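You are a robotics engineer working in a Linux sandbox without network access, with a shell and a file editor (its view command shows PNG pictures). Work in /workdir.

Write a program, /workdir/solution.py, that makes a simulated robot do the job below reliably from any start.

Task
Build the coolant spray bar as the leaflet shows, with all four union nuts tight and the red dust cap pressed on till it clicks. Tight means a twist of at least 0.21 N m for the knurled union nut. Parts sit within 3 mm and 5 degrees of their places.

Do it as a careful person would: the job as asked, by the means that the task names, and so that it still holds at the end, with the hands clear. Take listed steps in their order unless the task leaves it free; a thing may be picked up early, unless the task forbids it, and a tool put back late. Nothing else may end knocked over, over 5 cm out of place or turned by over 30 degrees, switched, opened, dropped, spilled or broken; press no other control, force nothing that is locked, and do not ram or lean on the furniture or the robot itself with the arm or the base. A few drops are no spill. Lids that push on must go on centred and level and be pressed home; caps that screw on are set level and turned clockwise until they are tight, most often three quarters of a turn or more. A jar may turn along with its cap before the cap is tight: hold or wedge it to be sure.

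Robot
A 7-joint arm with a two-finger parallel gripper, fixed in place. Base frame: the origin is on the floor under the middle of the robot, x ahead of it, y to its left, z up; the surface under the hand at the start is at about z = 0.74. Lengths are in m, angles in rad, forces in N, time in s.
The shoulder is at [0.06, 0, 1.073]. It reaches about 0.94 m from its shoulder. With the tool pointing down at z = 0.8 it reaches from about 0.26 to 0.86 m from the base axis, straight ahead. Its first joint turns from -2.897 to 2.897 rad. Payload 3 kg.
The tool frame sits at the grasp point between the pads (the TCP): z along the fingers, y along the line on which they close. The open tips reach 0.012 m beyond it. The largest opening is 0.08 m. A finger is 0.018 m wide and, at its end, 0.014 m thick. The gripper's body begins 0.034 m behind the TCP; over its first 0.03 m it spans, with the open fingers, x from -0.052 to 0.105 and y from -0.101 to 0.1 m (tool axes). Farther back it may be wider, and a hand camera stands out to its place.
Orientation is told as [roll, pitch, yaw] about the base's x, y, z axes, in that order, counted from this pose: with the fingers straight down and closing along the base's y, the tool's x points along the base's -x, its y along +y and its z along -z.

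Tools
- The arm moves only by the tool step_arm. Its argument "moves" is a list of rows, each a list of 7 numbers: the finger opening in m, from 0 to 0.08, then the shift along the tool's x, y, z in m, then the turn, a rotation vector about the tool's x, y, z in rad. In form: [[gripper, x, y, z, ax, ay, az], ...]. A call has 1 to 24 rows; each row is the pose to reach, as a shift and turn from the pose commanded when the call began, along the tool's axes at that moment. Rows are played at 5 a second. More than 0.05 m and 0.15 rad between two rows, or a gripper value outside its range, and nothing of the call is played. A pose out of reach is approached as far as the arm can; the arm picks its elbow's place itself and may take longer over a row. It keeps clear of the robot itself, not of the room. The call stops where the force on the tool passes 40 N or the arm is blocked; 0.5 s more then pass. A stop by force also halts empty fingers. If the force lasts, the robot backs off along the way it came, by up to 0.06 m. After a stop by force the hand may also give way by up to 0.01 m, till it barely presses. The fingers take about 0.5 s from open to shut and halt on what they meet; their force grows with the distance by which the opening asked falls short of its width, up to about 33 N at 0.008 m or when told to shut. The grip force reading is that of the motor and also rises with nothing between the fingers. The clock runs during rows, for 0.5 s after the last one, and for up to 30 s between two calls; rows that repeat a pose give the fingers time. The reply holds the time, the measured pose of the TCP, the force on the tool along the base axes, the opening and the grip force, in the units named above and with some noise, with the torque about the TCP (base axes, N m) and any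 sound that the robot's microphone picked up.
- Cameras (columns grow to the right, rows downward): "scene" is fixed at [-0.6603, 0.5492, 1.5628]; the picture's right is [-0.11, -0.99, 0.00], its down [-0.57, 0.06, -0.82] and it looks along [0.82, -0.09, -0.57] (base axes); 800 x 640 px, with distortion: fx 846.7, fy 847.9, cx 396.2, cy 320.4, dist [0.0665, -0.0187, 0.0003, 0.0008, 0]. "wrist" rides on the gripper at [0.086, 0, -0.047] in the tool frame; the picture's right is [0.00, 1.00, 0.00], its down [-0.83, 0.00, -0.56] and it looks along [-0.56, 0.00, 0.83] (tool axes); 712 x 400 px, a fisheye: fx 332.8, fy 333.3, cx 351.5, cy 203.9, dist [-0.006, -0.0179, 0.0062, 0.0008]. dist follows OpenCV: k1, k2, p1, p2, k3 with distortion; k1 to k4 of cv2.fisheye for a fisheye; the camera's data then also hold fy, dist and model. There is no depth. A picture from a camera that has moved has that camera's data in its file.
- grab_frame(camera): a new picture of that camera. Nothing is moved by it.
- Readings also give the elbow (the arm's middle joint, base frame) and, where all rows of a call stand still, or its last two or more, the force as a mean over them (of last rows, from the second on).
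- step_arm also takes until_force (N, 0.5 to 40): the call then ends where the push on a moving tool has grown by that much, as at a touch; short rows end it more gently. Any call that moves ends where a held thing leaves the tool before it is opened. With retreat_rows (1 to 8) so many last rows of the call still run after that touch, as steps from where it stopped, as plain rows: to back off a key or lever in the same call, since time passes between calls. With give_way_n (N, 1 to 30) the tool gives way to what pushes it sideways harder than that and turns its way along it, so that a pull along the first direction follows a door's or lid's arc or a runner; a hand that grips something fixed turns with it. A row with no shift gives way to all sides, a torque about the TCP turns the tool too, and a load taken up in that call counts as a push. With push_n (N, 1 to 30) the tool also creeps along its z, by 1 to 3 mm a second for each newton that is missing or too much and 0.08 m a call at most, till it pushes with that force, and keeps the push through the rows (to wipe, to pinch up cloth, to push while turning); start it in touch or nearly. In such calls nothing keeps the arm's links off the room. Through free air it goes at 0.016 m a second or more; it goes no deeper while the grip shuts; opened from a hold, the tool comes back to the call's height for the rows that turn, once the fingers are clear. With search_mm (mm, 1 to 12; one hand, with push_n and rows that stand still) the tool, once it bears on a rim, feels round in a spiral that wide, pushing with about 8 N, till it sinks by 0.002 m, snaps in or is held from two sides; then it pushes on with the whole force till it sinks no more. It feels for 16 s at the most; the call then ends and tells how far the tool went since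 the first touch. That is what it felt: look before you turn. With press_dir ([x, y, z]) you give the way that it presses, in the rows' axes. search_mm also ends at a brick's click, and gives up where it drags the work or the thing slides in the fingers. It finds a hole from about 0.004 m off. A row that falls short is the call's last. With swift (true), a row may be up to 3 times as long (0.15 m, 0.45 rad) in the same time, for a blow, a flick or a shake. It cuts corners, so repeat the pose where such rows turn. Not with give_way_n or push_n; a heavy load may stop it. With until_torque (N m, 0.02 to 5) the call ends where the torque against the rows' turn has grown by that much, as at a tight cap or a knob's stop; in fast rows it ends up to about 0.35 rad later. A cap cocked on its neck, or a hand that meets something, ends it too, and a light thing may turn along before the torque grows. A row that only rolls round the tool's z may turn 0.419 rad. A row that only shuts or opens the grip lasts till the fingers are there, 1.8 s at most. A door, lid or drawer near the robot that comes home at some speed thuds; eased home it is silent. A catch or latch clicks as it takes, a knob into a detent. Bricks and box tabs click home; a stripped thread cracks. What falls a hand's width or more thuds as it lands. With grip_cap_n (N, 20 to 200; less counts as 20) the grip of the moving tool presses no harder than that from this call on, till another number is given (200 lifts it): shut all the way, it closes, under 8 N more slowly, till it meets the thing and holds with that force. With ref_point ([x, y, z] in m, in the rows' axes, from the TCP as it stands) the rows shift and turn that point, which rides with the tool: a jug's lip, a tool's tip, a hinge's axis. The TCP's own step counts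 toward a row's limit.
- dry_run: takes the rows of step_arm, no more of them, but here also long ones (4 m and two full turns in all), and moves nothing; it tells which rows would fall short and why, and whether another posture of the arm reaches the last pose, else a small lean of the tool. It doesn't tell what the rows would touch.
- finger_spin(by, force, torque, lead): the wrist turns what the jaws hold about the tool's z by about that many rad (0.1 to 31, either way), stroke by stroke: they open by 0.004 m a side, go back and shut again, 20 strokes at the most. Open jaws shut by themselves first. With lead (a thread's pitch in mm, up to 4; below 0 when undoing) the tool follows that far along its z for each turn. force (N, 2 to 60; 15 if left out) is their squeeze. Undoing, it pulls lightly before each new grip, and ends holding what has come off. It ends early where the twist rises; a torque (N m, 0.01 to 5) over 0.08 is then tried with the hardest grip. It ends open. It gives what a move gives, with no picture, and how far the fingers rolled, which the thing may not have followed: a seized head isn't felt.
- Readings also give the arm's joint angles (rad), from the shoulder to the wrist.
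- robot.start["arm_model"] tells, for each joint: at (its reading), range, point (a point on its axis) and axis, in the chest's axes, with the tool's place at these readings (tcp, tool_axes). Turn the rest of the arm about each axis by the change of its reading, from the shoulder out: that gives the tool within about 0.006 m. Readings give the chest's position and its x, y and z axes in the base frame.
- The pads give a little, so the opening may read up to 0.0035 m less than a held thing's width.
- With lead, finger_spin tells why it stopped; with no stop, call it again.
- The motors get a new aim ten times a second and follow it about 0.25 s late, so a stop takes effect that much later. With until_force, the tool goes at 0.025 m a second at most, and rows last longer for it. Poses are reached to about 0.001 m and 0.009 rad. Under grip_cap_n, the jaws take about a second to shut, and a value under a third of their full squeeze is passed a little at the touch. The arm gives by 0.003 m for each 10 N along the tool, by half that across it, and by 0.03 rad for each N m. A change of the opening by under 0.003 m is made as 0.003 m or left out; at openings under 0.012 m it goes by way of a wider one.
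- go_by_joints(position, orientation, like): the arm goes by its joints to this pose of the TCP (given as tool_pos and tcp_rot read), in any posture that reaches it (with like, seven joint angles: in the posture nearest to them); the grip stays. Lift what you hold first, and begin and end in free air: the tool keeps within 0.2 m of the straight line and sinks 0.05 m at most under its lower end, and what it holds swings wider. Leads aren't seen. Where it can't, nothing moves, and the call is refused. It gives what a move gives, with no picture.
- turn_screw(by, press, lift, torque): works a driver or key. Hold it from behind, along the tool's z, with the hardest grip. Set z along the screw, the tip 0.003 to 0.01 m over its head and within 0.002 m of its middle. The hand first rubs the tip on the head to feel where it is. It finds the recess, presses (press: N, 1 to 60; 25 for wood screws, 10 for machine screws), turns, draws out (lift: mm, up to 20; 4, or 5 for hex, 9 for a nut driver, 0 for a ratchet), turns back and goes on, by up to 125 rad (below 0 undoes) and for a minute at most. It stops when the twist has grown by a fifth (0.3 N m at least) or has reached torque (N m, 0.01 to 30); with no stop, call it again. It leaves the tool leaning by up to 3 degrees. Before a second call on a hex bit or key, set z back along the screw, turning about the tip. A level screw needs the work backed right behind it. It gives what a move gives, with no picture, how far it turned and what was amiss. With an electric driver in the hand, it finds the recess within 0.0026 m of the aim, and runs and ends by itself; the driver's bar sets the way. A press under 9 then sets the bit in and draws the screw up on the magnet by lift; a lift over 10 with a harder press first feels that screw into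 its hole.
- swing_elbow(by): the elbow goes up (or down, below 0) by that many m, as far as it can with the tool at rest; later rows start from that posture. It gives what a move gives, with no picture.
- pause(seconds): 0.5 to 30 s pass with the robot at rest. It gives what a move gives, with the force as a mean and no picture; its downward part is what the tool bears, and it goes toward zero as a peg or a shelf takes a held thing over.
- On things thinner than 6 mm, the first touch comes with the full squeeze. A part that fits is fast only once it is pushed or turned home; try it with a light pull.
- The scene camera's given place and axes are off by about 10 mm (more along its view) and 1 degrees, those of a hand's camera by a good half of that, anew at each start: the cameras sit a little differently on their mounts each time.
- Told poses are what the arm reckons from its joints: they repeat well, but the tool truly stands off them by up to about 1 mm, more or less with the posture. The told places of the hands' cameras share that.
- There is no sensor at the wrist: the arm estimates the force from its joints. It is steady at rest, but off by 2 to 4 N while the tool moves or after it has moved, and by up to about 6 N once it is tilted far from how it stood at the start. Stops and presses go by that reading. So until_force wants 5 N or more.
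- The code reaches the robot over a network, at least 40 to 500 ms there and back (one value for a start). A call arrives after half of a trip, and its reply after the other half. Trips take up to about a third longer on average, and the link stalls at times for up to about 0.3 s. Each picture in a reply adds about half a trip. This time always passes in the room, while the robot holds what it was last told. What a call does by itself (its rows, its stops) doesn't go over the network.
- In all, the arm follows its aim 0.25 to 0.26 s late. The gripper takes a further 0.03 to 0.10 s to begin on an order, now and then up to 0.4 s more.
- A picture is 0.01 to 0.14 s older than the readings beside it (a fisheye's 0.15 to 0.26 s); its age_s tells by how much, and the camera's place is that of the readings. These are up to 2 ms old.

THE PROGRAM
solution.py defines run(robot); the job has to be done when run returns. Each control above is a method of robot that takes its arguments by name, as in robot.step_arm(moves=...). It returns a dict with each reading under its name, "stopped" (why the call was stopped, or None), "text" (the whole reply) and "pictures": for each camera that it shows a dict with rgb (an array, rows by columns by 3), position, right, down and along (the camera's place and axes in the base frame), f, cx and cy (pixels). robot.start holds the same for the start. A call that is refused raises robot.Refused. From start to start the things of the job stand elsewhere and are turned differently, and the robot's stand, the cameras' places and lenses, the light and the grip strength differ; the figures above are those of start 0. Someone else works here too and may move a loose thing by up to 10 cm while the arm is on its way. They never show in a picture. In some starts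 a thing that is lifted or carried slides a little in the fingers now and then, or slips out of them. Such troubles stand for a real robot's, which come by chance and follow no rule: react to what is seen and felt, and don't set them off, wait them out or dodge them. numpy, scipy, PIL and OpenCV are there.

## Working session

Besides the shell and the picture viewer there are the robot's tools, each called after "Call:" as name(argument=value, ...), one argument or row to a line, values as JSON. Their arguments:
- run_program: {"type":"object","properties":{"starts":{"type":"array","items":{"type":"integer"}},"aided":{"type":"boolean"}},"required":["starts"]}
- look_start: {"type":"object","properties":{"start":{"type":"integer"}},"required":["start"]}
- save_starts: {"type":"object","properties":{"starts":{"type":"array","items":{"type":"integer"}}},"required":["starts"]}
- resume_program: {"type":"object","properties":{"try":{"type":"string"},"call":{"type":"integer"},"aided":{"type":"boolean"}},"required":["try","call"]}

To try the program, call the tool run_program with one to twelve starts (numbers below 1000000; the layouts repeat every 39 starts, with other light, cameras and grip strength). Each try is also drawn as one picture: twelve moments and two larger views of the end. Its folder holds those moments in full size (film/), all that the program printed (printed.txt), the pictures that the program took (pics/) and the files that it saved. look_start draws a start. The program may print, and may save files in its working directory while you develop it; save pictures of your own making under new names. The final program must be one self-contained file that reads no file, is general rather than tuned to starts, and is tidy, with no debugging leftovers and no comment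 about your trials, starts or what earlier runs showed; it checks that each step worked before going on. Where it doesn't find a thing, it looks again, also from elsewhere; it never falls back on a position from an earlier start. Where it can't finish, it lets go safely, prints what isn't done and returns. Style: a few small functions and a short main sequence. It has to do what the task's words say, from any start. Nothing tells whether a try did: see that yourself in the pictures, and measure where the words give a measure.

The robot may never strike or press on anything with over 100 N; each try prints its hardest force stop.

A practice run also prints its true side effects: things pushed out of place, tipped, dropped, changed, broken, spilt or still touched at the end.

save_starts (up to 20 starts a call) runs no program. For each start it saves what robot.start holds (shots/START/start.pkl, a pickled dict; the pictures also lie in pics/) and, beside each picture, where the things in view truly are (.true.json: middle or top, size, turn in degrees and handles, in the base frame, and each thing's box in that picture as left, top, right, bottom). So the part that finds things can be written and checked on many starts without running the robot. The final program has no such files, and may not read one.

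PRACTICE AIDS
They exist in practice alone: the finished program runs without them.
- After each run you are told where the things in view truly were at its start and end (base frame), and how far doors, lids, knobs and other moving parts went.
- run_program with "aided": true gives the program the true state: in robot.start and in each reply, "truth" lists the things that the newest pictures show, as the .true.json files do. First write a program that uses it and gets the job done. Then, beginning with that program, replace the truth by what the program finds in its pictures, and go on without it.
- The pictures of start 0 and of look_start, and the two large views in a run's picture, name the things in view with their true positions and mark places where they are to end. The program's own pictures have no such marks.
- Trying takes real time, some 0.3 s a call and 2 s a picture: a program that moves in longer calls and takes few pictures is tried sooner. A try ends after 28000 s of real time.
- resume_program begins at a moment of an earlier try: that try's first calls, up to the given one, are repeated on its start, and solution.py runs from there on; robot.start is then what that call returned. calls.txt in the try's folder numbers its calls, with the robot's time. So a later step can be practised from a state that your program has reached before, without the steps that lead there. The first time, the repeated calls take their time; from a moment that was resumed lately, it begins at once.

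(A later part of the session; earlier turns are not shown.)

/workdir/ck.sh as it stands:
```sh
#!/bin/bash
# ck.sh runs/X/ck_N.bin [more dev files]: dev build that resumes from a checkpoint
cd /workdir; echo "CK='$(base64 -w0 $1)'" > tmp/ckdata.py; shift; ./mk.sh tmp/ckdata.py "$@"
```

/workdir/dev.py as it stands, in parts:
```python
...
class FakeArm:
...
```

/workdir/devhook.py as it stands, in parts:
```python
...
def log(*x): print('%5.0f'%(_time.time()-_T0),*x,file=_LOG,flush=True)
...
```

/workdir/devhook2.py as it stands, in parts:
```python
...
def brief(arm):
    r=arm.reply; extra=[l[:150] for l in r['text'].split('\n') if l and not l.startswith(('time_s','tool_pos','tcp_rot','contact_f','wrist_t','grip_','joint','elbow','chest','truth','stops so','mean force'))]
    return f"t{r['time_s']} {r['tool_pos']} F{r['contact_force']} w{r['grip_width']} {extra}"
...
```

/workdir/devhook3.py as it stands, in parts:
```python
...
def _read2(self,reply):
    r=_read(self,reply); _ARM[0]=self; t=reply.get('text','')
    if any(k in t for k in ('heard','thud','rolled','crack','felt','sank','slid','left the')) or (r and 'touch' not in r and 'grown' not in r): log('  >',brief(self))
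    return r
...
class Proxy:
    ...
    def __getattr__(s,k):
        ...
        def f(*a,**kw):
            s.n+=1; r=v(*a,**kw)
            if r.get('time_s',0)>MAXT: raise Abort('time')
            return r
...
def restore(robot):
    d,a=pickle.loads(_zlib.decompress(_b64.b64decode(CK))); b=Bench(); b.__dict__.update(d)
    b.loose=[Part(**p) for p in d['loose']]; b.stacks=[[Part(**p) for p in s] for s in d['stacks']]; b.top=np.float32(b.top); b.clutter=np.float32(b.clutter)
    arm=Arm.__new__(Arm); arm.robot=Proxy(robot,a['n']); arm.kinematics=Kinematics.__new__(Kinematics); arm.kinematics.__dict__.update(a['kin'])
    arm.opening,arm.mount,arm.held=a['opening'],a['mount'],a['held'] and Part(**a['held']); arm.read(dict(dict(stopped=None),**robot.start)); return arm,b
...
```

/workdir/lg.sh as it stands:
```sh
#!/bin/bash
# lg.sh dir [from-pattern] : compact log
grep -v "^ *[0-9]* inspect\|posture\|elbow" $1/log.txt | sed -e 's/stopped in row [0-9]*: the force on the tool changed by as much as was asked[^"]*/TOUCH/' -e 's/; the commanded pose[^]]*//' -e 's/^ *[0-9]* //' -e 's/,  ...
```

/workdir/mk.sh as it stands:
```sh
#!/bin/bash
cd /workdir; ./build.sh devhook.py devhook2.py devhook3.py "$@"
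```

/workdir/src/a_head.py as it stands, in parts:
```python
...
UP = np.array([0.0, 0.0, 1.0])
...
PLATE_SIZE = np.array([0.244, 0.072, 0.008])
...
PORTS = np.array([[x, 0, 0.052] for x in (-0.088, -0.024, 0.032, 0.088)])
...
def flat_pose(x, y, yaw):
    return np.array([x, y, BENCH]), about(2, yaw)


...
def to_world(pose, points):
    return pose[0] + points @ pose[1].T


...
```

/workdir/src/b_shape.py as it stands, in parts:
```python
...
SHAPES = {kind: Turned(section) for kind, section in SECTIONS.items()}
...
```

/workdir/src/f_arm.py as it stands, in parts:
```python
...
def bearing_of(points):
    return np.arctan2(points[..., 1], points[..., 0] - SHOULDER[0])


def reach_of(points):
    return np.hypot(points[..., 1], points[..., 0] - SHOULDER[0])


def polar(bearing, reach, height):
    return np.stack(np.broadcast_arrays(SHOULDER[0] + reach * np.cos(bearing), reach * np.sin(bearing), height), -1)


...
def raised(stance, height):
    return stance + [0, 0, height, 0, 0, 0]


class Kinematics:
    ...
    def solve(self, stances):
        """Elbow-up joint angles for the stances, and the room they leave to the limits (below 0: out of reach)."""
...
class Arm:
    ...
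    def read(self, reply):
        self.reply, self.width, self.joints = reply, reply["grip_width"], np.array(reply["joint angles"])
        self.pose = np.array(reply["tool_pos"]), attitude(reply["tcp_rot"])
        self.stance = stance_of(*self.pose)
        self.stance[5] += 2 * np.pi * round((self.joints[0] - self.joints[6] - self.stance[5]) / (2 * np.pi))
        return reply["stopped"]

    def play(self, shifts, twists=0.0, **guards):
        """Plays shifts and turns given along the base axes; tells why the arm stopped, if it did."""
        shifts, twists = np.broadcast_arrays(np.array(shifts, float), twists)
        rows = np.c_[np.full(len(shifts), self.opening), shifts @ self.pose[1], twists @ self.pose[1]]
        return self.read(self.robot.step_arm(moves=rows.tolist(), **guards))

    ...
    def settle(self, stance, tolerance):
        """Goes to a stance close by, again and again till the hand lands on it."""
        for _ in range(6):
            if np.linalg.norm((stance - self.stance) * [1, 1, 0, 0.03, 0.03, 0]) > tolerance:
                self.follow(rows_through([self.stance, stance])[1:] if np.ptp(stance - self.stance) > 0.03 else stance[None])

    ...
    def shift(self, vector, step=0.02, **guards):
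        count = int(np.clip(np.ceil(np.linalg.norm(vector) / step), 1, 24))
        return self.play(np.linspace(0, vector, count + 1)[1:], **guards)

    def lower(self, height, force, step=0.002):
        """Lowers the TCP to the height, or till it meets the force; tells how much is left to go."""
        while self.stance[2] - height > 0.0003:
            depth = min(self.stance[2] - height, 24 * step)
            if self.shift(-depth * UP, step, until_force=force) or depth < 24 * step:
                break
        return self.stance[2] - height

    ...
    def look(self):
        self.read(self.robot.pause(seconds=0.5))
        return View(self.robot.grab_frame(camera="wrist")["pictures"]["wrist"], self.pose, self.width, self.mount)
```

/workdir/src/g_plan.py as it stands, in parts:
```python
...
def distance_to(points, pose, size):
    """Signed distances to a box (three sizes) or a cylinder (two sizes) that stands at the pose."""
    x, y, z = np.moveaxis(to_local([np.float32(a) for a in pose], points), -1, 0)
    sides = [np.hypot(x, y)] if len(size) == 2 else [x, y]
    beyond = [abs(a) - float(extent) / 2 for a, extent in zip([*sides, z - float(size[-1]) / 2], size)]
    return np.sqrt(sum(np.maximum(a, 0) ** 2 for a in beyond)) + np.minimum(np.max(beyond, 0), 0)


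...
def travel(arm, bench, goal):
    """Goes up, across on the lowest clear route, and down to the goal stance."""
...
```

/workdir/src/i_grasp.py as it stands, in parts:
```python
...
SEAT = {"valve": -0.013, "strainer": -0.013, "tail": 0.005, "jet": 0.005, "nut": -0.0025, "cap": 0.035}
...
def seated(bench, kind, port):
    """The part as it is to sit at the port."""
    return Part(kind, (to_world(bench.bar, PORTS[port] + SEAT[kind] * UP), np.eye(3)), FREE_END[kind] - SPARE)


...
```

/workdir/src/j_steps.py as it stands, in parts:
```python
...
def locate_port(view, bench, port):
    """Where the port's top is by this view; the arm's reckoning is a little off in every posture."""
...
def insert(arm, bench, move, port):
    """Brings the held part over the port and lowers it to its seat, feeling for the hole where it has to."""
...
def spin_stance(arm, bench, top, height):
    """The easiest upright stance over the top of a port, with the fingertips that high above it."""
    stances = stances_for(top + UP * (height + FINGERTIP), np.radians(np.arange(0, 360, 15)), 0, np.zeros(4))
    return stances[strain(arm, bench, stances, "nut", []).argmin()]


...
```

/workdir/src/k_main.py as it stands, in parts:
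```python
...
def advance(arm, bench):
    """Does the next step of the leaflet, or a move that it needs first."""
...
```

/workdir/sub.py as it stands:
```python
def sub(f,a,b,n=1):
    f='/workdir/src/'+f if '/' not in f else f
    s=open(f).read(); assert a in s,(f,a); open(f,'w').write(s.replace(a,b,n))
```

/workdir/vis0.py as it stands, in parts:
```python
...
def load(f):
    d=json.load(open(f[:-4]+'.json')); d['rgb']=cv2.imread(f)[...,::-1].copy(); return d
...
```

```bash
cd /workdir; W=260 ./lg.sh runs/019_start6 "IS_SEATED" | head -80
```

```text
IS_SEATED 1115.0
  port [654.6,-116.5,791.6] d [-0.5,0.5,-0.1]
  seated nut [0.1,-0.2,0.1] f0.53  TRUE [654.0,-117.0,801.0] t0
  port [654.6,-116.7,791.6] d [-0.5,0.3,-0.1]
  lower 0.8080 left -0.1 t1125.7 [0.6552,-0.1163,0.8079] F[0.4,-0.5,0.6] w0.0369 []
start [([0.654,-0.117,0.801],-84.0,0),([0.713,-0.052,0.766],-132.0,0)]
0 T0 -0.05 T [0.09,0.1,0.09,0.15,0.17,0.04] 0.107 [-2.2,-0.2,-2.1] 29.1 0.0291 None
     open 0.0 [([0.655,-0.117,0.801],167.0,0),([0.714,-0.052,0.766],-132.0,0)]
1 T0 -0.07 T [0.16,0.06,0.13,0.01,0.09,0.03] 0.08 [0.3,2.2,-0.3] 29.3 0.0291 None
     open 0.05 [([0.654,-0.117,0.8],58.0,0),([0.713,-0.052,0.766],-132.0,0)]
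2 T0 0.07 T [0.09,-0.08,0.13,0.09,0.05,0.06] 0.057 [-0.4,1.6,-0.1] 29.2 0.0295 None
     open 0.06 [([0.654,-0.117,0.8],-51.0,0),([0.714,-0.052,0.766],-132.0,0)]
3 T0 -0.01 T [0.05,0.13,-0.05,-0.03,0.14,0.08] 0.053 [-1.7,0.9,1.7] 28.9 0.0291 None
     open 0.07 [([0.654,-0.117,0.8],-160.0,0),([0.714,-0.052,0.766],-132.0,0)]
4 T0 -0.07 T [0.01,0.0,0.05,0.06,-0.06,0.04] 0.017 [-0.3,1.0,0.4] 29.7 0.0291 None
     open 0.0 [([0.654,-0.117,0.799],92.0,0),([0.713,-0.052,0.766],-132.0,0)]
5 T0 0.03 T [0.06,0.06,0.05,0.2,0.0,0.09] 0.077 [-4.7,0.2,0.4] 28.9 0.0291 None
     open 0.13 [([0.654,-0.117,0.799],-17.0,0),([0.714,-0.052,0.766],-132.0,0)]
6 T0 0.09 T [0.08,0.02,0.17,0.04,-0.03,0.2] 0.08 [-3.4,-0.1,-0.5] 28.7 0.0291 None
     open 0.06 [([0.655,-0.117,0.798],-125.0,0),([0.714,-0.052,0.766],-132.0,0)]
7 T0 0.07 T [0.02,-0.03,0.05,0.12,0.08,0.09] 0.055 [-0.3,2.2,-3.3] 29.1 0.0291 None
     open -0.04 [([0.655,-0.117,0.798],126.0,0),([0.714,-0.052,0.766],-132.0,0)]
8 T0 -0.04 T [0.02,0.14,0.08,-0.04,0.02,0.24] 0.077 [0.6,-0.4,-0.2] 29.0 0.0291 None
     open 0.14 [([0.655,-0.117,0.797],18.0,0),([0.714,-0.052,0.766],-132.0,0)]
9 T0 -0.01 T [0.01,0.17,0.0,0.13,0.05,0.0] 0.06 [-3.4,-0.5,0.2] 28.7 0.0291 None
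     open 0.01 [([0.655,-0.118,0.797],-91.0,0),([0.714,-0.052,0.766],-132.0,0)]
10 T0 0.0 T [-0.08,0.04,0.0,0.17,0.07,-0.04] 0.027 [1.3,1.8,-0.2] 29.4 0.0291 None
     open -0.01 [([0.655,-0.118,0.796],161.0,0),([0.714,-0.052,0.766],-132.0,0)]
11 T0 0.05 T [0.03,0.22,0.04,-0.02,-0.02,0.13] 0.063 [0.6,0.3,-0.2] 28.8 0.0291 None
     open 0.15 [([0.655,-0.118,0.796],52.0,0),([0.714,-0.052,0.766],-132.0,0)]
12 T0 0.03 T [-0.04,0.01,-0.09,0.17,-0.06,0.18] 0.028 [-1.9,2.2,0.4] 29.4 0.0291 None
     open 0.17 [([0.655,-0.118,0.796],-56.0,0),([0.714,-0.052,0.766],-132.0,0)]
13 T0 0.05 T [0.03,0.34,0.25,0.29,0.25,0.18] 0.223 [-0.1,2.7,-0.4] 29.2 0.0291 None
     open 0.01 [([0.655,-0.118,0.795],-101.0,0),([0.714,-0.052,0.766],-132.0,0)]
14 T0 0.05 T [0.33,0.24,0.31,0.28,0.26,0.26] 0.28 [-0.7,0.9,0.4] 29.3 0.0291 None
     open -0.01 [([0.655,-0.118,0.795],-103.0,0),([0.714,-0.052,0.766],-132.0,0)]
15 T0 0.14 T [0.31,0.26,0.56,0.37,0.35,0.38] 0.372 [-0.7,-0.7,-2.7] 28.7 0.0291 None
     open 0.07 [([0.654,-0.118,0.795],-105.0,0),([0.714,-0.052,0.766],-132.0,0)]
16 T0 0.15 T [0.12,0.23,0.39,0.21,0.22,0.41] 0.263 [0.1,1.5,-1.4] 28.7 0.0291 None
     open 0.21 [([0.654,-0.118,0.795],-106.0,0),([0.713,-0.052,0.766],-132.0,0)]
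[([0.654,-0.118,0.795],-106.0,0),([0.713,-0.052,0.766],-132.0,0)]
CK 643 
PICK cap [669.7,-471.9,749.0] t0 f0.52 -> cap [772.7,13.9,835.7] t0 f0.00 hold [0.0,0.0,16.0] 0 pitch [0. 0.] t 1389.1
  refit cap [669.8,-472.7,749.0] t0 f0.44  TRUE [669.0,-473.0,749.0] t0
  lower 0.7640 left 0.0 t1400.5 [0.6702,-0.4728,0.764] F[-0.9,0.8,-0.1] w0.0242 []
  lower 0.7560 left 0.1 t1402.2 [0.6705,-0.473,0.7561] F[-1.2,2.3,-0.9] w0.0242 []
  picked [-0.5,0.0,16.2] t1404.8 [0.6707,-0.4729,0.776] F[-1.3,1.0,-0.9] w0.0164 []
INSERT 1404.8
  inhand [-0.7,0.1,15.7] 0.3 f0.47 [772.5,13.9,864.2]  TRUE [773.0,14.0,864.0] t0
  port [772.4,14.0,791.5] d [-0.4,0.1,-0.2]
  seated tail [-0.2,0.0,0.0] f0.57  TRUE [773.0,13.0,819.0] t0
  aim [772.4,13.5,842.3] [  0.    0.3 104.8]
  lower 0.8503 left 0.3 t1419.9 [0.7721,0.013,0.8506] F[1.2,0.1,-0.2] w0.0164 []
  port [772.3,13.8,791.8] d [-0.5,-0.1,0.1]
  lower 0.8637 left -0.7 t1429.8 [0.773,0.014,0.863] F[-0.2,0.0,0.7] w0.0 []
t1431.0 [0.773,0.0142,0.8621] F[-0.2,1.0,0.4] w0.0 [] [-0.29,0.77,0.49]
t1432.2 [0.7729,0.014,0.861] F[-0.9,-0.6,0.6] w0.0 [] [-0.83,-0.4,0.6]
t1433.5 [0.7728,0.0141,0.86] F[0.3,1.6,0.1] w0.0 [] [0.04,1.18,0.17]
t1434.7 [0.7728,0.014,0.8591] F[-1.4,1.4,-0.4] w0.0 [] [-0.99,1.45,-0.3]
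t1435.9 [0.7727,0.0142,0.8583] F[-1.6,2.2,-1.4] w0.0 [] [-1.54,1.92,-1.36]
t1437.2 [0.7727,0.0142,0.8571] F[-1.6,1.0,-1.1] w0.0 [] [-1.69,0.95,-1.25]
t1438.4 [0.7728,0.0141,0.8561] F[-0.4,0.6,-0.7] w0.0 [] [-0.39,0.73,-0.72]
t1439.6 [0.7728,0.0141,0.8559] F[0.5,0.5,1.5] w0.0 [] [0.29,0.55,1.33]
t1440.9 [0.7728,0.0141,0.8558] F[0.3,0.5,2.3] w0.0 [] [0.36,0.53,2.26]
t1442.1 [0.773,0.0141,0.8558] F[0.0,0.4,3.8] w0.0 [] [-0.04,0.51,3.85]
t1443.4 [0.7728,0.0139,0.8557] F[0.3,0.4,5.3] w0.0 [] [0.26,0.42,5.29]
t1444.6 [0.7732,0.014,0.8556] F[-1.3,0.1,7.0] w0.0 [] [-1.38,0.05,7.11]
[{'name': 'red dust cap','centre': [0.773,0.012,0.835],'size': [0.017,0.017,0.018],'yaw': -176.0,'tilt': 0,'foot_top_z': [0.826,0.844]}]
end 1446.8
```

```bash
cd /workdir
cat > tmp/x5.py <<'EOF'
def main(robot):
    arm,bench=restore(robot); bench.stacks[3].append(seated(bench,'nut',3)); advance(arm,bench)
def capz(arm): arm.look(); return [(t['centre'],t['foot_top_z'],t['tilt']) for t in arm.truth if 'cap' in t['name']]
def press_cap(arm,bench):
    log(capz(arm))
    arm.opening = 0.0
    stance = spin_stance(arm, bench, to_world(bench.bar, PORTS[0]), SEAT["cap"] + SHAPES["cap"].height)
    travel(arm, bench, raised(stance, 0.03))
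    stance[:2] = locate_port(arm.look(), bench, 0)[:2]
    arm.settle(raised(stance, 0.03), 0.0005); log(capz(arm))
    arm.lower(.858, 6)
    for k in range(22):
        arm.play([-UP*.001]*3); log(brief(arm),arm.reply.get('mean force'))
        if arm.reply['contact_force'][2]>28: break
    arm.shift(UP*.04); arm.opening=.08; arm.shift(UP*.01); log(capz(arm))
EOF
./ck.sh runs/017_start6/ck_427.bin tmp/x5.py
```

```text
1523 solution.py
```

Call:
resume_program(
  try="runs/017_start6",
  call=427,
  aided=true,
)

```text
start 6: the program ran to its end; ended at 1157 s after 51 calls; force stops 0; side effects: none; picture: runs/020_start6/film.png
truly, at the start (base frame, m): spray bar body middle [0.714, -0.052, 0.766], turned -132.0 degrees; white check valve middle [0.539, 0.101, 0.751], turned 87.0 degrees; steel hose tail middle [0.695, 0.28, 0.776], turned 85.0 degrees; blue strainer middle [0.549, 0.249, 0.751], turned 0.0 degrees; brass spray jet middle [0.626, 0.109, 0.752], turned -69.0 degrees; blue strainer middle [0.533, 0.174, 0.751], turned -87.0 degrees; brass spray jet middle [0.695, 0.16, 0.767], turned -129.0 degrees; blue strainer middle [0.615, 0.28, 0.756], turned -112.0 degrees; brass spray jet middle [0.522, 0.319, 0.752], turned 54.0 degrees; knurled union nut middle [0.565, -0.274, 0.769], turned 14.0 degrees; knurled union nut middle [0.573, -0.358, 0.769], turned 19.0 degrees; knurled union nut middle [0.671, -0.216, 0.769], turned -114.0 degrees; knurled union nut middle [0.629, -0.323, 0.769], turned 161.0 degrees; red dust cap middle [0.669, -0.473, 0.749], turned -179.0 degrees; black parts board middle [0.66, 0.25, 0.749], turned -90.0 degrees; black parts board middle [0.66, -0.32, 0.749], turned -90.0 degrees
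truly, at the end (base frame, m): spray bar body middle [0.714, -0.052, 0.766], turned -132.0 degrees; steel hose tail middle [0.773, 0.013, 0.819], turned 84.0 degrees; brass spray jet middle [0.73, -0.034, 0.81], turned -146.0 degrees; blue strainer middle [0.655, -0.117, 0.79], turned -87.0 degrees; brass spray jet middle [0.692, -0.076, 0.81], turned -134.0 degrees; brass spray jet middle [0.655, -0.117, 0.81], turned 54.0 degrees; knurled union nut middle [0.73, -0.034, 0.795], turned 4.0 degrees; knurled union nut middle [0.692, -0.076, 0.795], turned 6.0 degrees; knurled union nut middle [0.671, -0.216, 0.769], turned -114.0 degrees; knurled union nut middle [0.773, 0.013, 0.795], turned 148.0 degrees; red dust cap middle [0.773, 0.013, 0.835], turned -149.0 degrees; spray bar leaflet middle [0.936, -0.132, 0.873], turned -89.0 degrees; black parts board middle [0.66, 0.25, 0.749], turned -90.0 degrees; black parts board middle [0.66, -0.32, 0.749], turned -90.0 degrees
```

```bash
cd /workdir; W=200 ./lg.sh runs/020_start6 "INSERT" | head -60
```

```text
INSERT 1103.5
  inhand [0.1,0.0,16.6] -0.2 f0.42 [773.6,13.9,861.3]  TRUE [774.0,13.0,861.0] t0
  port [772.6,13.9,791.6] d [-0.2,-0.0,-0.2]
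  seated tail [0.4,-0.2,0.0] f0.46  TRUE [773.0,13.0,819.0] t0
  aim [773.0,13.6,843.1] [  0.   -0.2 -45.1]
  lower 0.8511 left -0.1 t1116.6 [0.773,0.0139,0.851] F[-0.1,0.1,1.0] w0.0164 []
[([0.772,0.013,0.835],[0.826,0.844],0)]
  port [772.2,13.9,791.6] d [-0.6,0.0,-0.1]
[([0.772,0.013,0.835],[0.826,0.844],0)]
  lower 0.8580 left -0.1 t1131.1 [0.7723,0.0144,0.8579] F[0.1,1.3,1.2] w0.0 []
t1132.4 [0.7724,0.0142,0.8571] F[0.4,1.7,0.9] w0.0 [] [0.38,1.62,0.8]
  > t1133.6 [0.7724,0.0144,0.8562] F[-0.5,0.9,0.9] w0.0 ['heard: snap']
t1133.6 [0.7724,0.0144,0.8562] F[-0.5,0.9,0.9] w0.0 ['heard: snap'] [-0.41,0.9,0.98]
t1134.9 [0.7724,0.0144,0.8561] F[-0.6,0.9,3.2] w0.0 [] [-0.77,0.88,3.01]
t1136.1 [0.7724,0.0144,0.8561] F[-1.3,0.9,5.2] w0.0 [] [-1.36,0.88,5.13]
t1137.4 [0.7724,0.0144,0.8561] F[-2.3,1.0,7.0] w0.0 [] [-2.27,0.84,6.83]
t1138.6 [0.7725,0.0144,0.8561] F[-3.1,0.8,8.5] w0.0 [] [-3.15,0.8,8.59]
t1139.8 [0.7725,0.0144,0.8561] F[-3.9,0.8,10.3] w0.0 [] [-4.02,0.84,10.25]
t1141.1 [0.7725,0.0144,0.856] F[-4.8,0.8,11.9] w0.0 [] [-4.88,0.81,12.03]
t1142.3 [0.7725,0.0144,0.856] F[-2.9,1.4,13.1] w0.0 [] [-2.75,1.48,13.16]
t1143.5 [0.7726,0.0144,0.856] F[-6.3,0.9,15.4] w0.0 [] [-6.3,0.84,15.3]
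t1144.8 [0.7725,0.0144,0.856] F[-4.5,1.5,16.7] w0.0 [] [-4.46,1.47,16.62]
t1146.0 [0.7726,0.0144,0.856] F[-5.1,1.5,18.3] w0.0 [] [-5.14,1.47,18.26]
t1147.2 [0.7726,0.0144,0.856] F[-6.0,1.5,20.0] w0.0 [] [-5.98,1.48,19.99]
t1148.5 [0.7726,0.0144,0.8559] F[-6.8,1.4,21.6] w0.0 [] [-6.86,1.47,21.77]
t1149.7 [0.7727,0.0144,0.8559] F[-7.5,1.5,23.4] w0.0 [] [-7.69,1.46,23.48]
t1151.0 [0.7727,0.0144,0.8559] F[-8.5,1.4,25.2] w0.0 [] [-8.54,1.44,25.18]
t1152.2 [0.7728,0.0144,0.8559] F[-9.2,1.3,26.7] w0.0 [] [-9.37,1.42,26.91]
t1153.4 [0.7728,0.0144,0.8559] F[-10.2,1.5,28.7] w0.0 [] [-10.26,1.39,28.65]
[([0.773,0.013,0.835],[0.826,0.844],0)]
end 1157.1
```

```bash
cd /workdir && python3 - <<'EOF'
from sub import sub
sub('devhook3.py',"""            if r.get('time_s',0)>MAXT""","""            if 'heard' in r.get('text',''): log('  HEARD',s.n,k,[l for l in r['text'].split('\\n') if 'heard' in l],[x for x in r if 'hear' in x or 'sound' in x])
            if r.get('time_s',0)>MAXT""")
sub('devhook3.py',"('heard','thud','rolled','crack','felt','sank','slid','left the')","('rolled','felt','sank','slid','left the')")
s=open('tmp/x5.py').read()
s=s.replace("arm.lower(.858, 6)","arm.lower(.8575, 6)").replace("arm.play([-UP*.001]*3)","arm.play([-UP*(.0003 if k<8 else .002)]*3)")
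open('tmp/x5.py','w').write(s)
EOF
./ck.sh runs/017_start6/ck_427.bin tmp/x5.py
```

```text
1523 solution.pyTraceback (most recent call last):
  File "<stdin>", line 2, in <module>
  File "/workdir/sub.py", line 3, in sub
    s=open(f).read(); assert a in s,(f,a); open(f,'w').write(s.replace(a,b,n))
      ~~~~^^^
FileNotFoundError: [Errno 2] No such file or directory: '/workdir/src/devhook3.py'
```

Call:
resume_program(
  try="runs/017_start6",
  call=427,
)

```text
start 6: the program ran to its end; ended at 1117 s after 17 calls; force stops 0; side effects: none; picture: runs/021_start6/film.png
truly, at the start (base frame, m): spray bar body middle [0.714, -0.052, 0.766], turned -132.0 degrees; white check valve middle [0.539, 0.101, 0.751], turned 87.0 degrees; steel hose tail middle [0.695, 0.28, 0.776], turned 85.0 degrees; blue strainer middle [0.549, 0.249, 0.751], turned 0.0 degrees; brass spray jet middle [0.626, 0.109, 0.752], turned -69.0 degrees; blue strainer middle [0.533, 0.174, 0.751], turned -87.0 degrees; brass spray jet middle [0.695, 0.16, 0.767], turned -129.0 degrees; blue strainer middle [0.615, 0.28, 0.756], turned -112.0 degrees; brass spray jet middle [0.522, 0.319, 0.752], turned 54.0 degrees; knurled union nut middle [0.565, -0.274, 0.769], turned 14.0 degrees; knurled union nut middle [0.573, -0.358, 0.769], turned 19.0 degrees; knurled union nut middle [0.671, -0.216, 0.769], turned -114.0 degrees; knurled union nut middle [0.629, -0.323, 0.769], turned 161.0 degrees; red dust cap middle [0.669, -0.473, 0.749], turned -179.0 degrees; black parts board middle [0.66, 0.25, 0.749], turned -90.0 degrees; black parts board middle [0.66, -0.32, 0.749], turned -90.0 degrees
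truly, at the end (base frame, m): spray bar body middle [0.714, -0.052, 0.766], turned -132.0 degrees; steel hose tail middle [0.773, 0.013, 0.819], turned 84.0 degrees; brass spray jet middle [0.729, -0.034, 0.81], turned -146.0 degrees; blue strainer middle [0.655, -0.117, 0.79], turned -87.0 degrees; brass spray jet middle [0.692, -0.076, 0.81], turned -134.0 degrees; brass spray jet middle [0.655, -0.117, 0.81], turned 54.0 degrees; knurled union nut middle [0.73, -0.034, 0.795], turned 4.0 degrees; knurled union nut middle [0.692, -0.076, 0.795], turned 6.0 degrees; knurled union nut middle [0.671, -0.216, 0.769], turned -114.0 degrees; knurled union nut middle [0.773, 0.013, 0.795], turned 148.0 degrees; red dust cap middle [0.773, 0.013, 0.835], turned -150.0 degrees; spray bar leaflet middle [0.936, -0.132, 0.873], turned -89.0 degrees; black parts board middle [0.66, 0.25, 0.749], turned -90.0 degrees; black parts board middle [0.66, -0.32, 0.749], turned -90.0 degrees
CRASH TypeError("'NoneType' object is not iterable")
```

```bash
cd /workdir && python3 - <<'EOF'
from sub import sub
sub('./devhook3.py',"""            if r.get('time_s',0)>MAXT""","""            if 'heard' in r.get('text',''): log('  HEARD',s.n,k,[l for l in r['text'].split('\\n') if 'heard' in l],[x for x in r if 'hear' in x or 'sound' in x])
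            if r.get('time_s',0)>MAXT""")
sub('./devhook3.py',"('heard','thud','rolled','crack','felt','sank','slid','left the')","('rolled','felt','sank','slid','left the')")
s=open('tmp/x5.py').read()
s=s.replace("arm.lower(.858, 6)","arm.lower(.8575, 6)").replace("arm.play([-UP*.001]*3)","arm.play([-UP*(.0003 if k<8 else .002)]*3)")
open('tmp/x5.py','w').write(s)
EOF
./ck.sh runs/017_start6/ck_427.bin tmp/x5.py
```

```text
1524 solution.py
```

Call:
resume_program(
  try="runs/017_start6",
  call=427,
  aided=true,
)

```text
start 6: the program ran to its end; ended at 1156 s after 50 calls; force stops 0; side effects: none; picture: runs/022_start6/film.png
truly, at the start (base frame, m): spray bar body middle [0.714, -0.052, 0.766], turned -132.0 degrees; white check valve middle [0.539, 0.101, 0.751], turned 87.0 degrees; steel hose tail middle [0.695, 0.28, 0.776], turned 85.0 degrees; blue strainer middle [0.549, 0.249, 0.751], turned 0.0 degrees; brass spray jet middle [0.626, 0.109, 0.752], turned -69.0 degrees; blue strainer middle [0.533, 0.174, 0.751], turned -87.0 degrees; brass spray jet middle [0.695, 0.16, 0.767], turned -129.0 degrees; blue strainer middle [0.615, 0.28, 0.756], turned -112.0 degrees; brass spray jet middle [0.522, 0.319, 0.752], turned 54.0 degrees; knurled union nut middle [0.565, -0.274, 0.769], turned 14.0 degrees; knurled union nut middle [0.573, -0.358, 0.769], turned 19.0 degrees; knurled union nut middle [0.671, -0.216, 0.769], turned -114.0 degrees; knurled union nut middle [0.629, -0.323, 0.769], turned 161.0 degrees; red dust cap middle [0.669, -0.473, 0.749], turned -179.0 degrees; black parts board middle [0.66, 0.25, 0.749], turned -90.0 degrees; black parts board middle [0.66, -0.32, 0.749], turned -90.0 degrees
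truly, at the end (base frame, m): spray bar body middle [0.714, -0.052, 0.766], turned -132.0 degrees; steel hose tail middle [0.773, 0.013, 0.819], turned 84.0 degrees; brass spray jet middle [0.73, -0.034, 0.81], turned -146.0 degrees; blue strainer middle [0.655, -0.117, 0.79], turned -87.0 degrees; brass spray jet middle [0.692, -0.076, 0.81], turned -134.0 degrees; brass spray jet middle [0.655, -0.117, 0.81], turned 54.0 degrees; knurled union nut middle [0.73, -0.034, 0.795], turned 4.0 degrees; knurled union nut middle [0.692, -0.076, 0.795], turned 6.0 degrees; knurled union nut middle [0.671, -0.216, 0.769], turned -114.0 degrees; knurled union nut middle [0.773, 0.013, 0.795], turned 148.0 degrees; red dust cap middle [0.773, 0.013, 0.834], turned -155.0 degrees; spray bar leaflet middle [0.936, -0.132, 0.873], turned -89.0 degrees; black parts board middle [0.66, 0.25, 0.749], turned -90.0 degrees; black parts board middle [0.66, -0.32, 0.749], turned -90.0 degrees
```

```bash
cd /workdir; W=200 ./lg.sh runs/022_start6 "aim" | head -60
```

```text
  aim [773.3,13.3,842.1] [  0.   -0.3 -44.8]
  lower 0.8501 left 0.4 t1114.2 [0.7731,0.013,0.8505] F[-1.3,0.5,0.1] w0.0164 []
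[([0.773,0.013,0.835],[0.826,0.844],0)]
  port [772.4,13.9,791.4] d [-0.4,0.0,-0.4]
[([0.773,0.013,0.835],[0.826,0.844],0)]
  lower 0.8575 left -0.3 t1130.8 [0.7723,0.0139,0.8572] F[-1.3,1.2,-0.3] w0.0 []
t1132.1 [0.7723,0.0138,0.8573] F[-1.1,1.0,-0.3] w0.0 [] [-1.19,1.15,-0.34]
t1133.3 [0.7724,0.0139,0.8563] F[-1.7,1.0,-0.5] w0.0 [] [-1.59,1.04,-0.47]
t1134.6 [0.7724,0.0139,0.8563] F[-1.7,1.1,-0.6] w0.0 [] [-1.72,1.11,-0.58]
t1135.8 [0.7724,0.0139,0.8563] F[-1.8,1.1,-0.6] w0.0 [] [-1.7,1.1,-0.59]
t1137.0 [0.7725,0.0139,0.856] F[-1.5,1.5,0.9] w0.0 [] [-1.75,1.29,0.11]
t1138.3 [0.7724,0.0139,0.856] F[-1.5,1.4,1.5] w0.0 [] [-1.43,1.4,1.25]
t1139.5 [0.7724,0.0139,0.856] F[-1.5,1.5,1.3] w0.0 [] [-1.5,1.43,1.34]
t1140.7 [0.7724,0.0139,0.856] F[-1.6,1.4,1.9] w0.0 [] [-1.71,1.46,1.84]
t1142.0 [0.7727,0.0139,0.8559] F[-2.6,1.5,4.9] w0.0 [] [-2.65,1.52,4.86]
  HEARD 466 step_arm ['heard: snap'] ['heard']
t1143.2 [0.7725,0.014,0.8547] F[-2.8,1.1,7.7] w0.0 ['heard: snap'] [-3.07,1.2,7.84]
t1144.5 [0.7725,0.014,0.8547] F[-4.5,1.2,11.3] w0.0 [] [-4.53,1.03,11.23]
t1145.7 [0.7726,0.014,0.8546] F[-6.2,0.9,14.6] w0.0 [] [-6.25,1.0,14.67]
t1146.9 [0.7725,0.0139,0.8546] F[-5.4,1.7,17.5] w0.0 [] [-5.36,1.64,17.48]
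t1148.2 [0.7726,0.0139,0.8545] F[-6.9,1.7,20.9] w0.0 [] [-6.88,1.66,20.95]
t1149.4 [0.7727,0.014,0.8545] F[-8.5,1.5,24.3] w0.0 [] [-8.52,1.61,24.33]
t1150.6 [0.7727,0.014,0.8545] F[-10.0,1.5,27.7] w0.0 [] [-10.24,1.58,27.83]
t1151.8 [0.7728,0.014,0.8544] F[-11.8,1.5,31.4] w0.0 [] [-11.88,1.54,31.35]
[([0.773,0.013,0.834],[0.825,0.843],0)]
end 1155.6
```

```bash
cd /workdir
cat > tmp/t16.py <<'EOF'
import sys; sys.path.insert(0,'/workdir')
from dev import *
arm=FakeArm()
for z in (.808,.85,.89):
    r=np.arange(.76,.82,.005); q,room=arm.kinematics.solve(np.c_[polar(0*r,r,z),0*r,0*r,0*r]); print(z,dict(zip(r.round(3).tolist(),room.round(2).tolist())))
print(arm.kinematics.limits)
for s in range(39):
    T=json.load(open(f'shots/{s}/pics/000_scene.true.json'))['things']; B=T[0]; bar=flat_pose(*B['centre'][:2],np.radians(B['yaw']))
    P=to_world(bar,PORTS); r=reach_of(P)
    L=[t for t in T if 'leaflet' in t['name']]
    if r.max()>.765 or r.min()<.42: print(s,r.round(3),'mid %.3f'%reach_of(bar[0]),'angle to radial %.0f'%((np.degrees(np.radians(B['yaw'])-bearing_of(bar[0]))+90)%180-90), 'near',sorted((round(float(distance_to(np.array([t['centre']]),bar,PLATE_SIZE)[0]),3),t['name'][-5:]) for t in T[1:])[:3])
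EOF
python3 tmp/t16.py
```

```text
0.808 {0.76: 0.72, 0.765: 0.7, 0.77: 0.67, 0.775: 0.65, 0.78: 0.62, 0.785: 0.59, 0.79: 0.55, 0.795: 0.51, 0.8: 0.46, 0.805: 0.36, 0.81: -1.0, 0.815: -1.0}
0.85 {0.76: 0.79, 0.765: 0.77, 0.77: 0.74, 0.775: 0.72, 0.78: 0.69, 0.785: 0.66, 0.79: 0.63, 0.795: 0.59, 0.8: 0.55, 0.805: 0.48, 0.81: -1.0, 0.815: -1.0}
0.89 {0.76: 0.85, 0.765: 0.83, 0.77: 0.8, 0.775: 0.78, 0.78: 0.75, 0.785: 0.72, 0.79: 0.69, 0.795: 0.65, 0.8: 0.6, 0.805: 0.51, 0.81: -1.0, 0.815: -1.0}
[[-2.8623 -1.7279 -2.8623  0.1047 -2.8623 -0.576  -3.6477]
 [ 2.8623  1.7279  2.8623  3.0369  2.8623  3.1241  2.0769]]
3 [0.788 0.727 0.674 0.621] mid 0.704 angle to radial 18 near [(0.099, 'y jet'), (0.173, 'n nut'), (0.177, 'valve')]
8 [0.608 0.672 0.728 0.784] mid 0.696 angle to radial -3 near [(0.059, 'ainer'), (0.082, ' tail'), (0.124, 'y jet')]
9 [0.653 0.717 0.773 0.829] mid 0.741 angle to radial -4 near [(0.107, ' tail'), (0.118, 'n nut'), (0.135, 'ainer')]
11 [0.618 0.676 0.728 0.78 ] mid 0.698 angle to radial -22 near [(0.077, 'n nut'), (0.097, 'ainer'), (0.123, 'n nut')]
12 [0.772 0.708 0.652 0.596] mid 0.684 angle to radial 2 near [(0.048, 'n nut'), (0.062, 'n nut'), (0.113, 'y jet')]
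13 [0.682 0.742 0.795 0.849] mid 0.765 angle to radial -18 near [(0.025, 'y jet'), (0.061, 'ainer'), (0.094, 'ainer')]
16 [0.774 0.712 0.659 0.606] mid 0.689 angle to radial 17 near [(0.1, 'valve'), (0.102, 'n nut'), (0.125, 'n nut')]
21 [0.621 0.685 0.741 0.797] mid 0.709 angle to radial -2 near [(0.083, 'n nut'), (0.111, 'y jet'), (0.142, 'n nut')]
23 [0.695 0.746 0.791 0.838] mid 0.765 angle to radial -35 near [(0.048, 'y jet'), (0.056, 'n nut'), (0.095, 'ainer')]
25 [0.774 0.72  0.674 0.63 ] mid 0.700 angle to radial 35 near [(0.067, 'ainer'), (0.105, 'n nut'), (0.131, 'y jet')]
26 [0.591 0.655 0.711 0.767] mid 0.679 angle to radial 0 near [(0.045, 'y jet'), (0.075, 'ainer'), (0.143, 'valve')]
```

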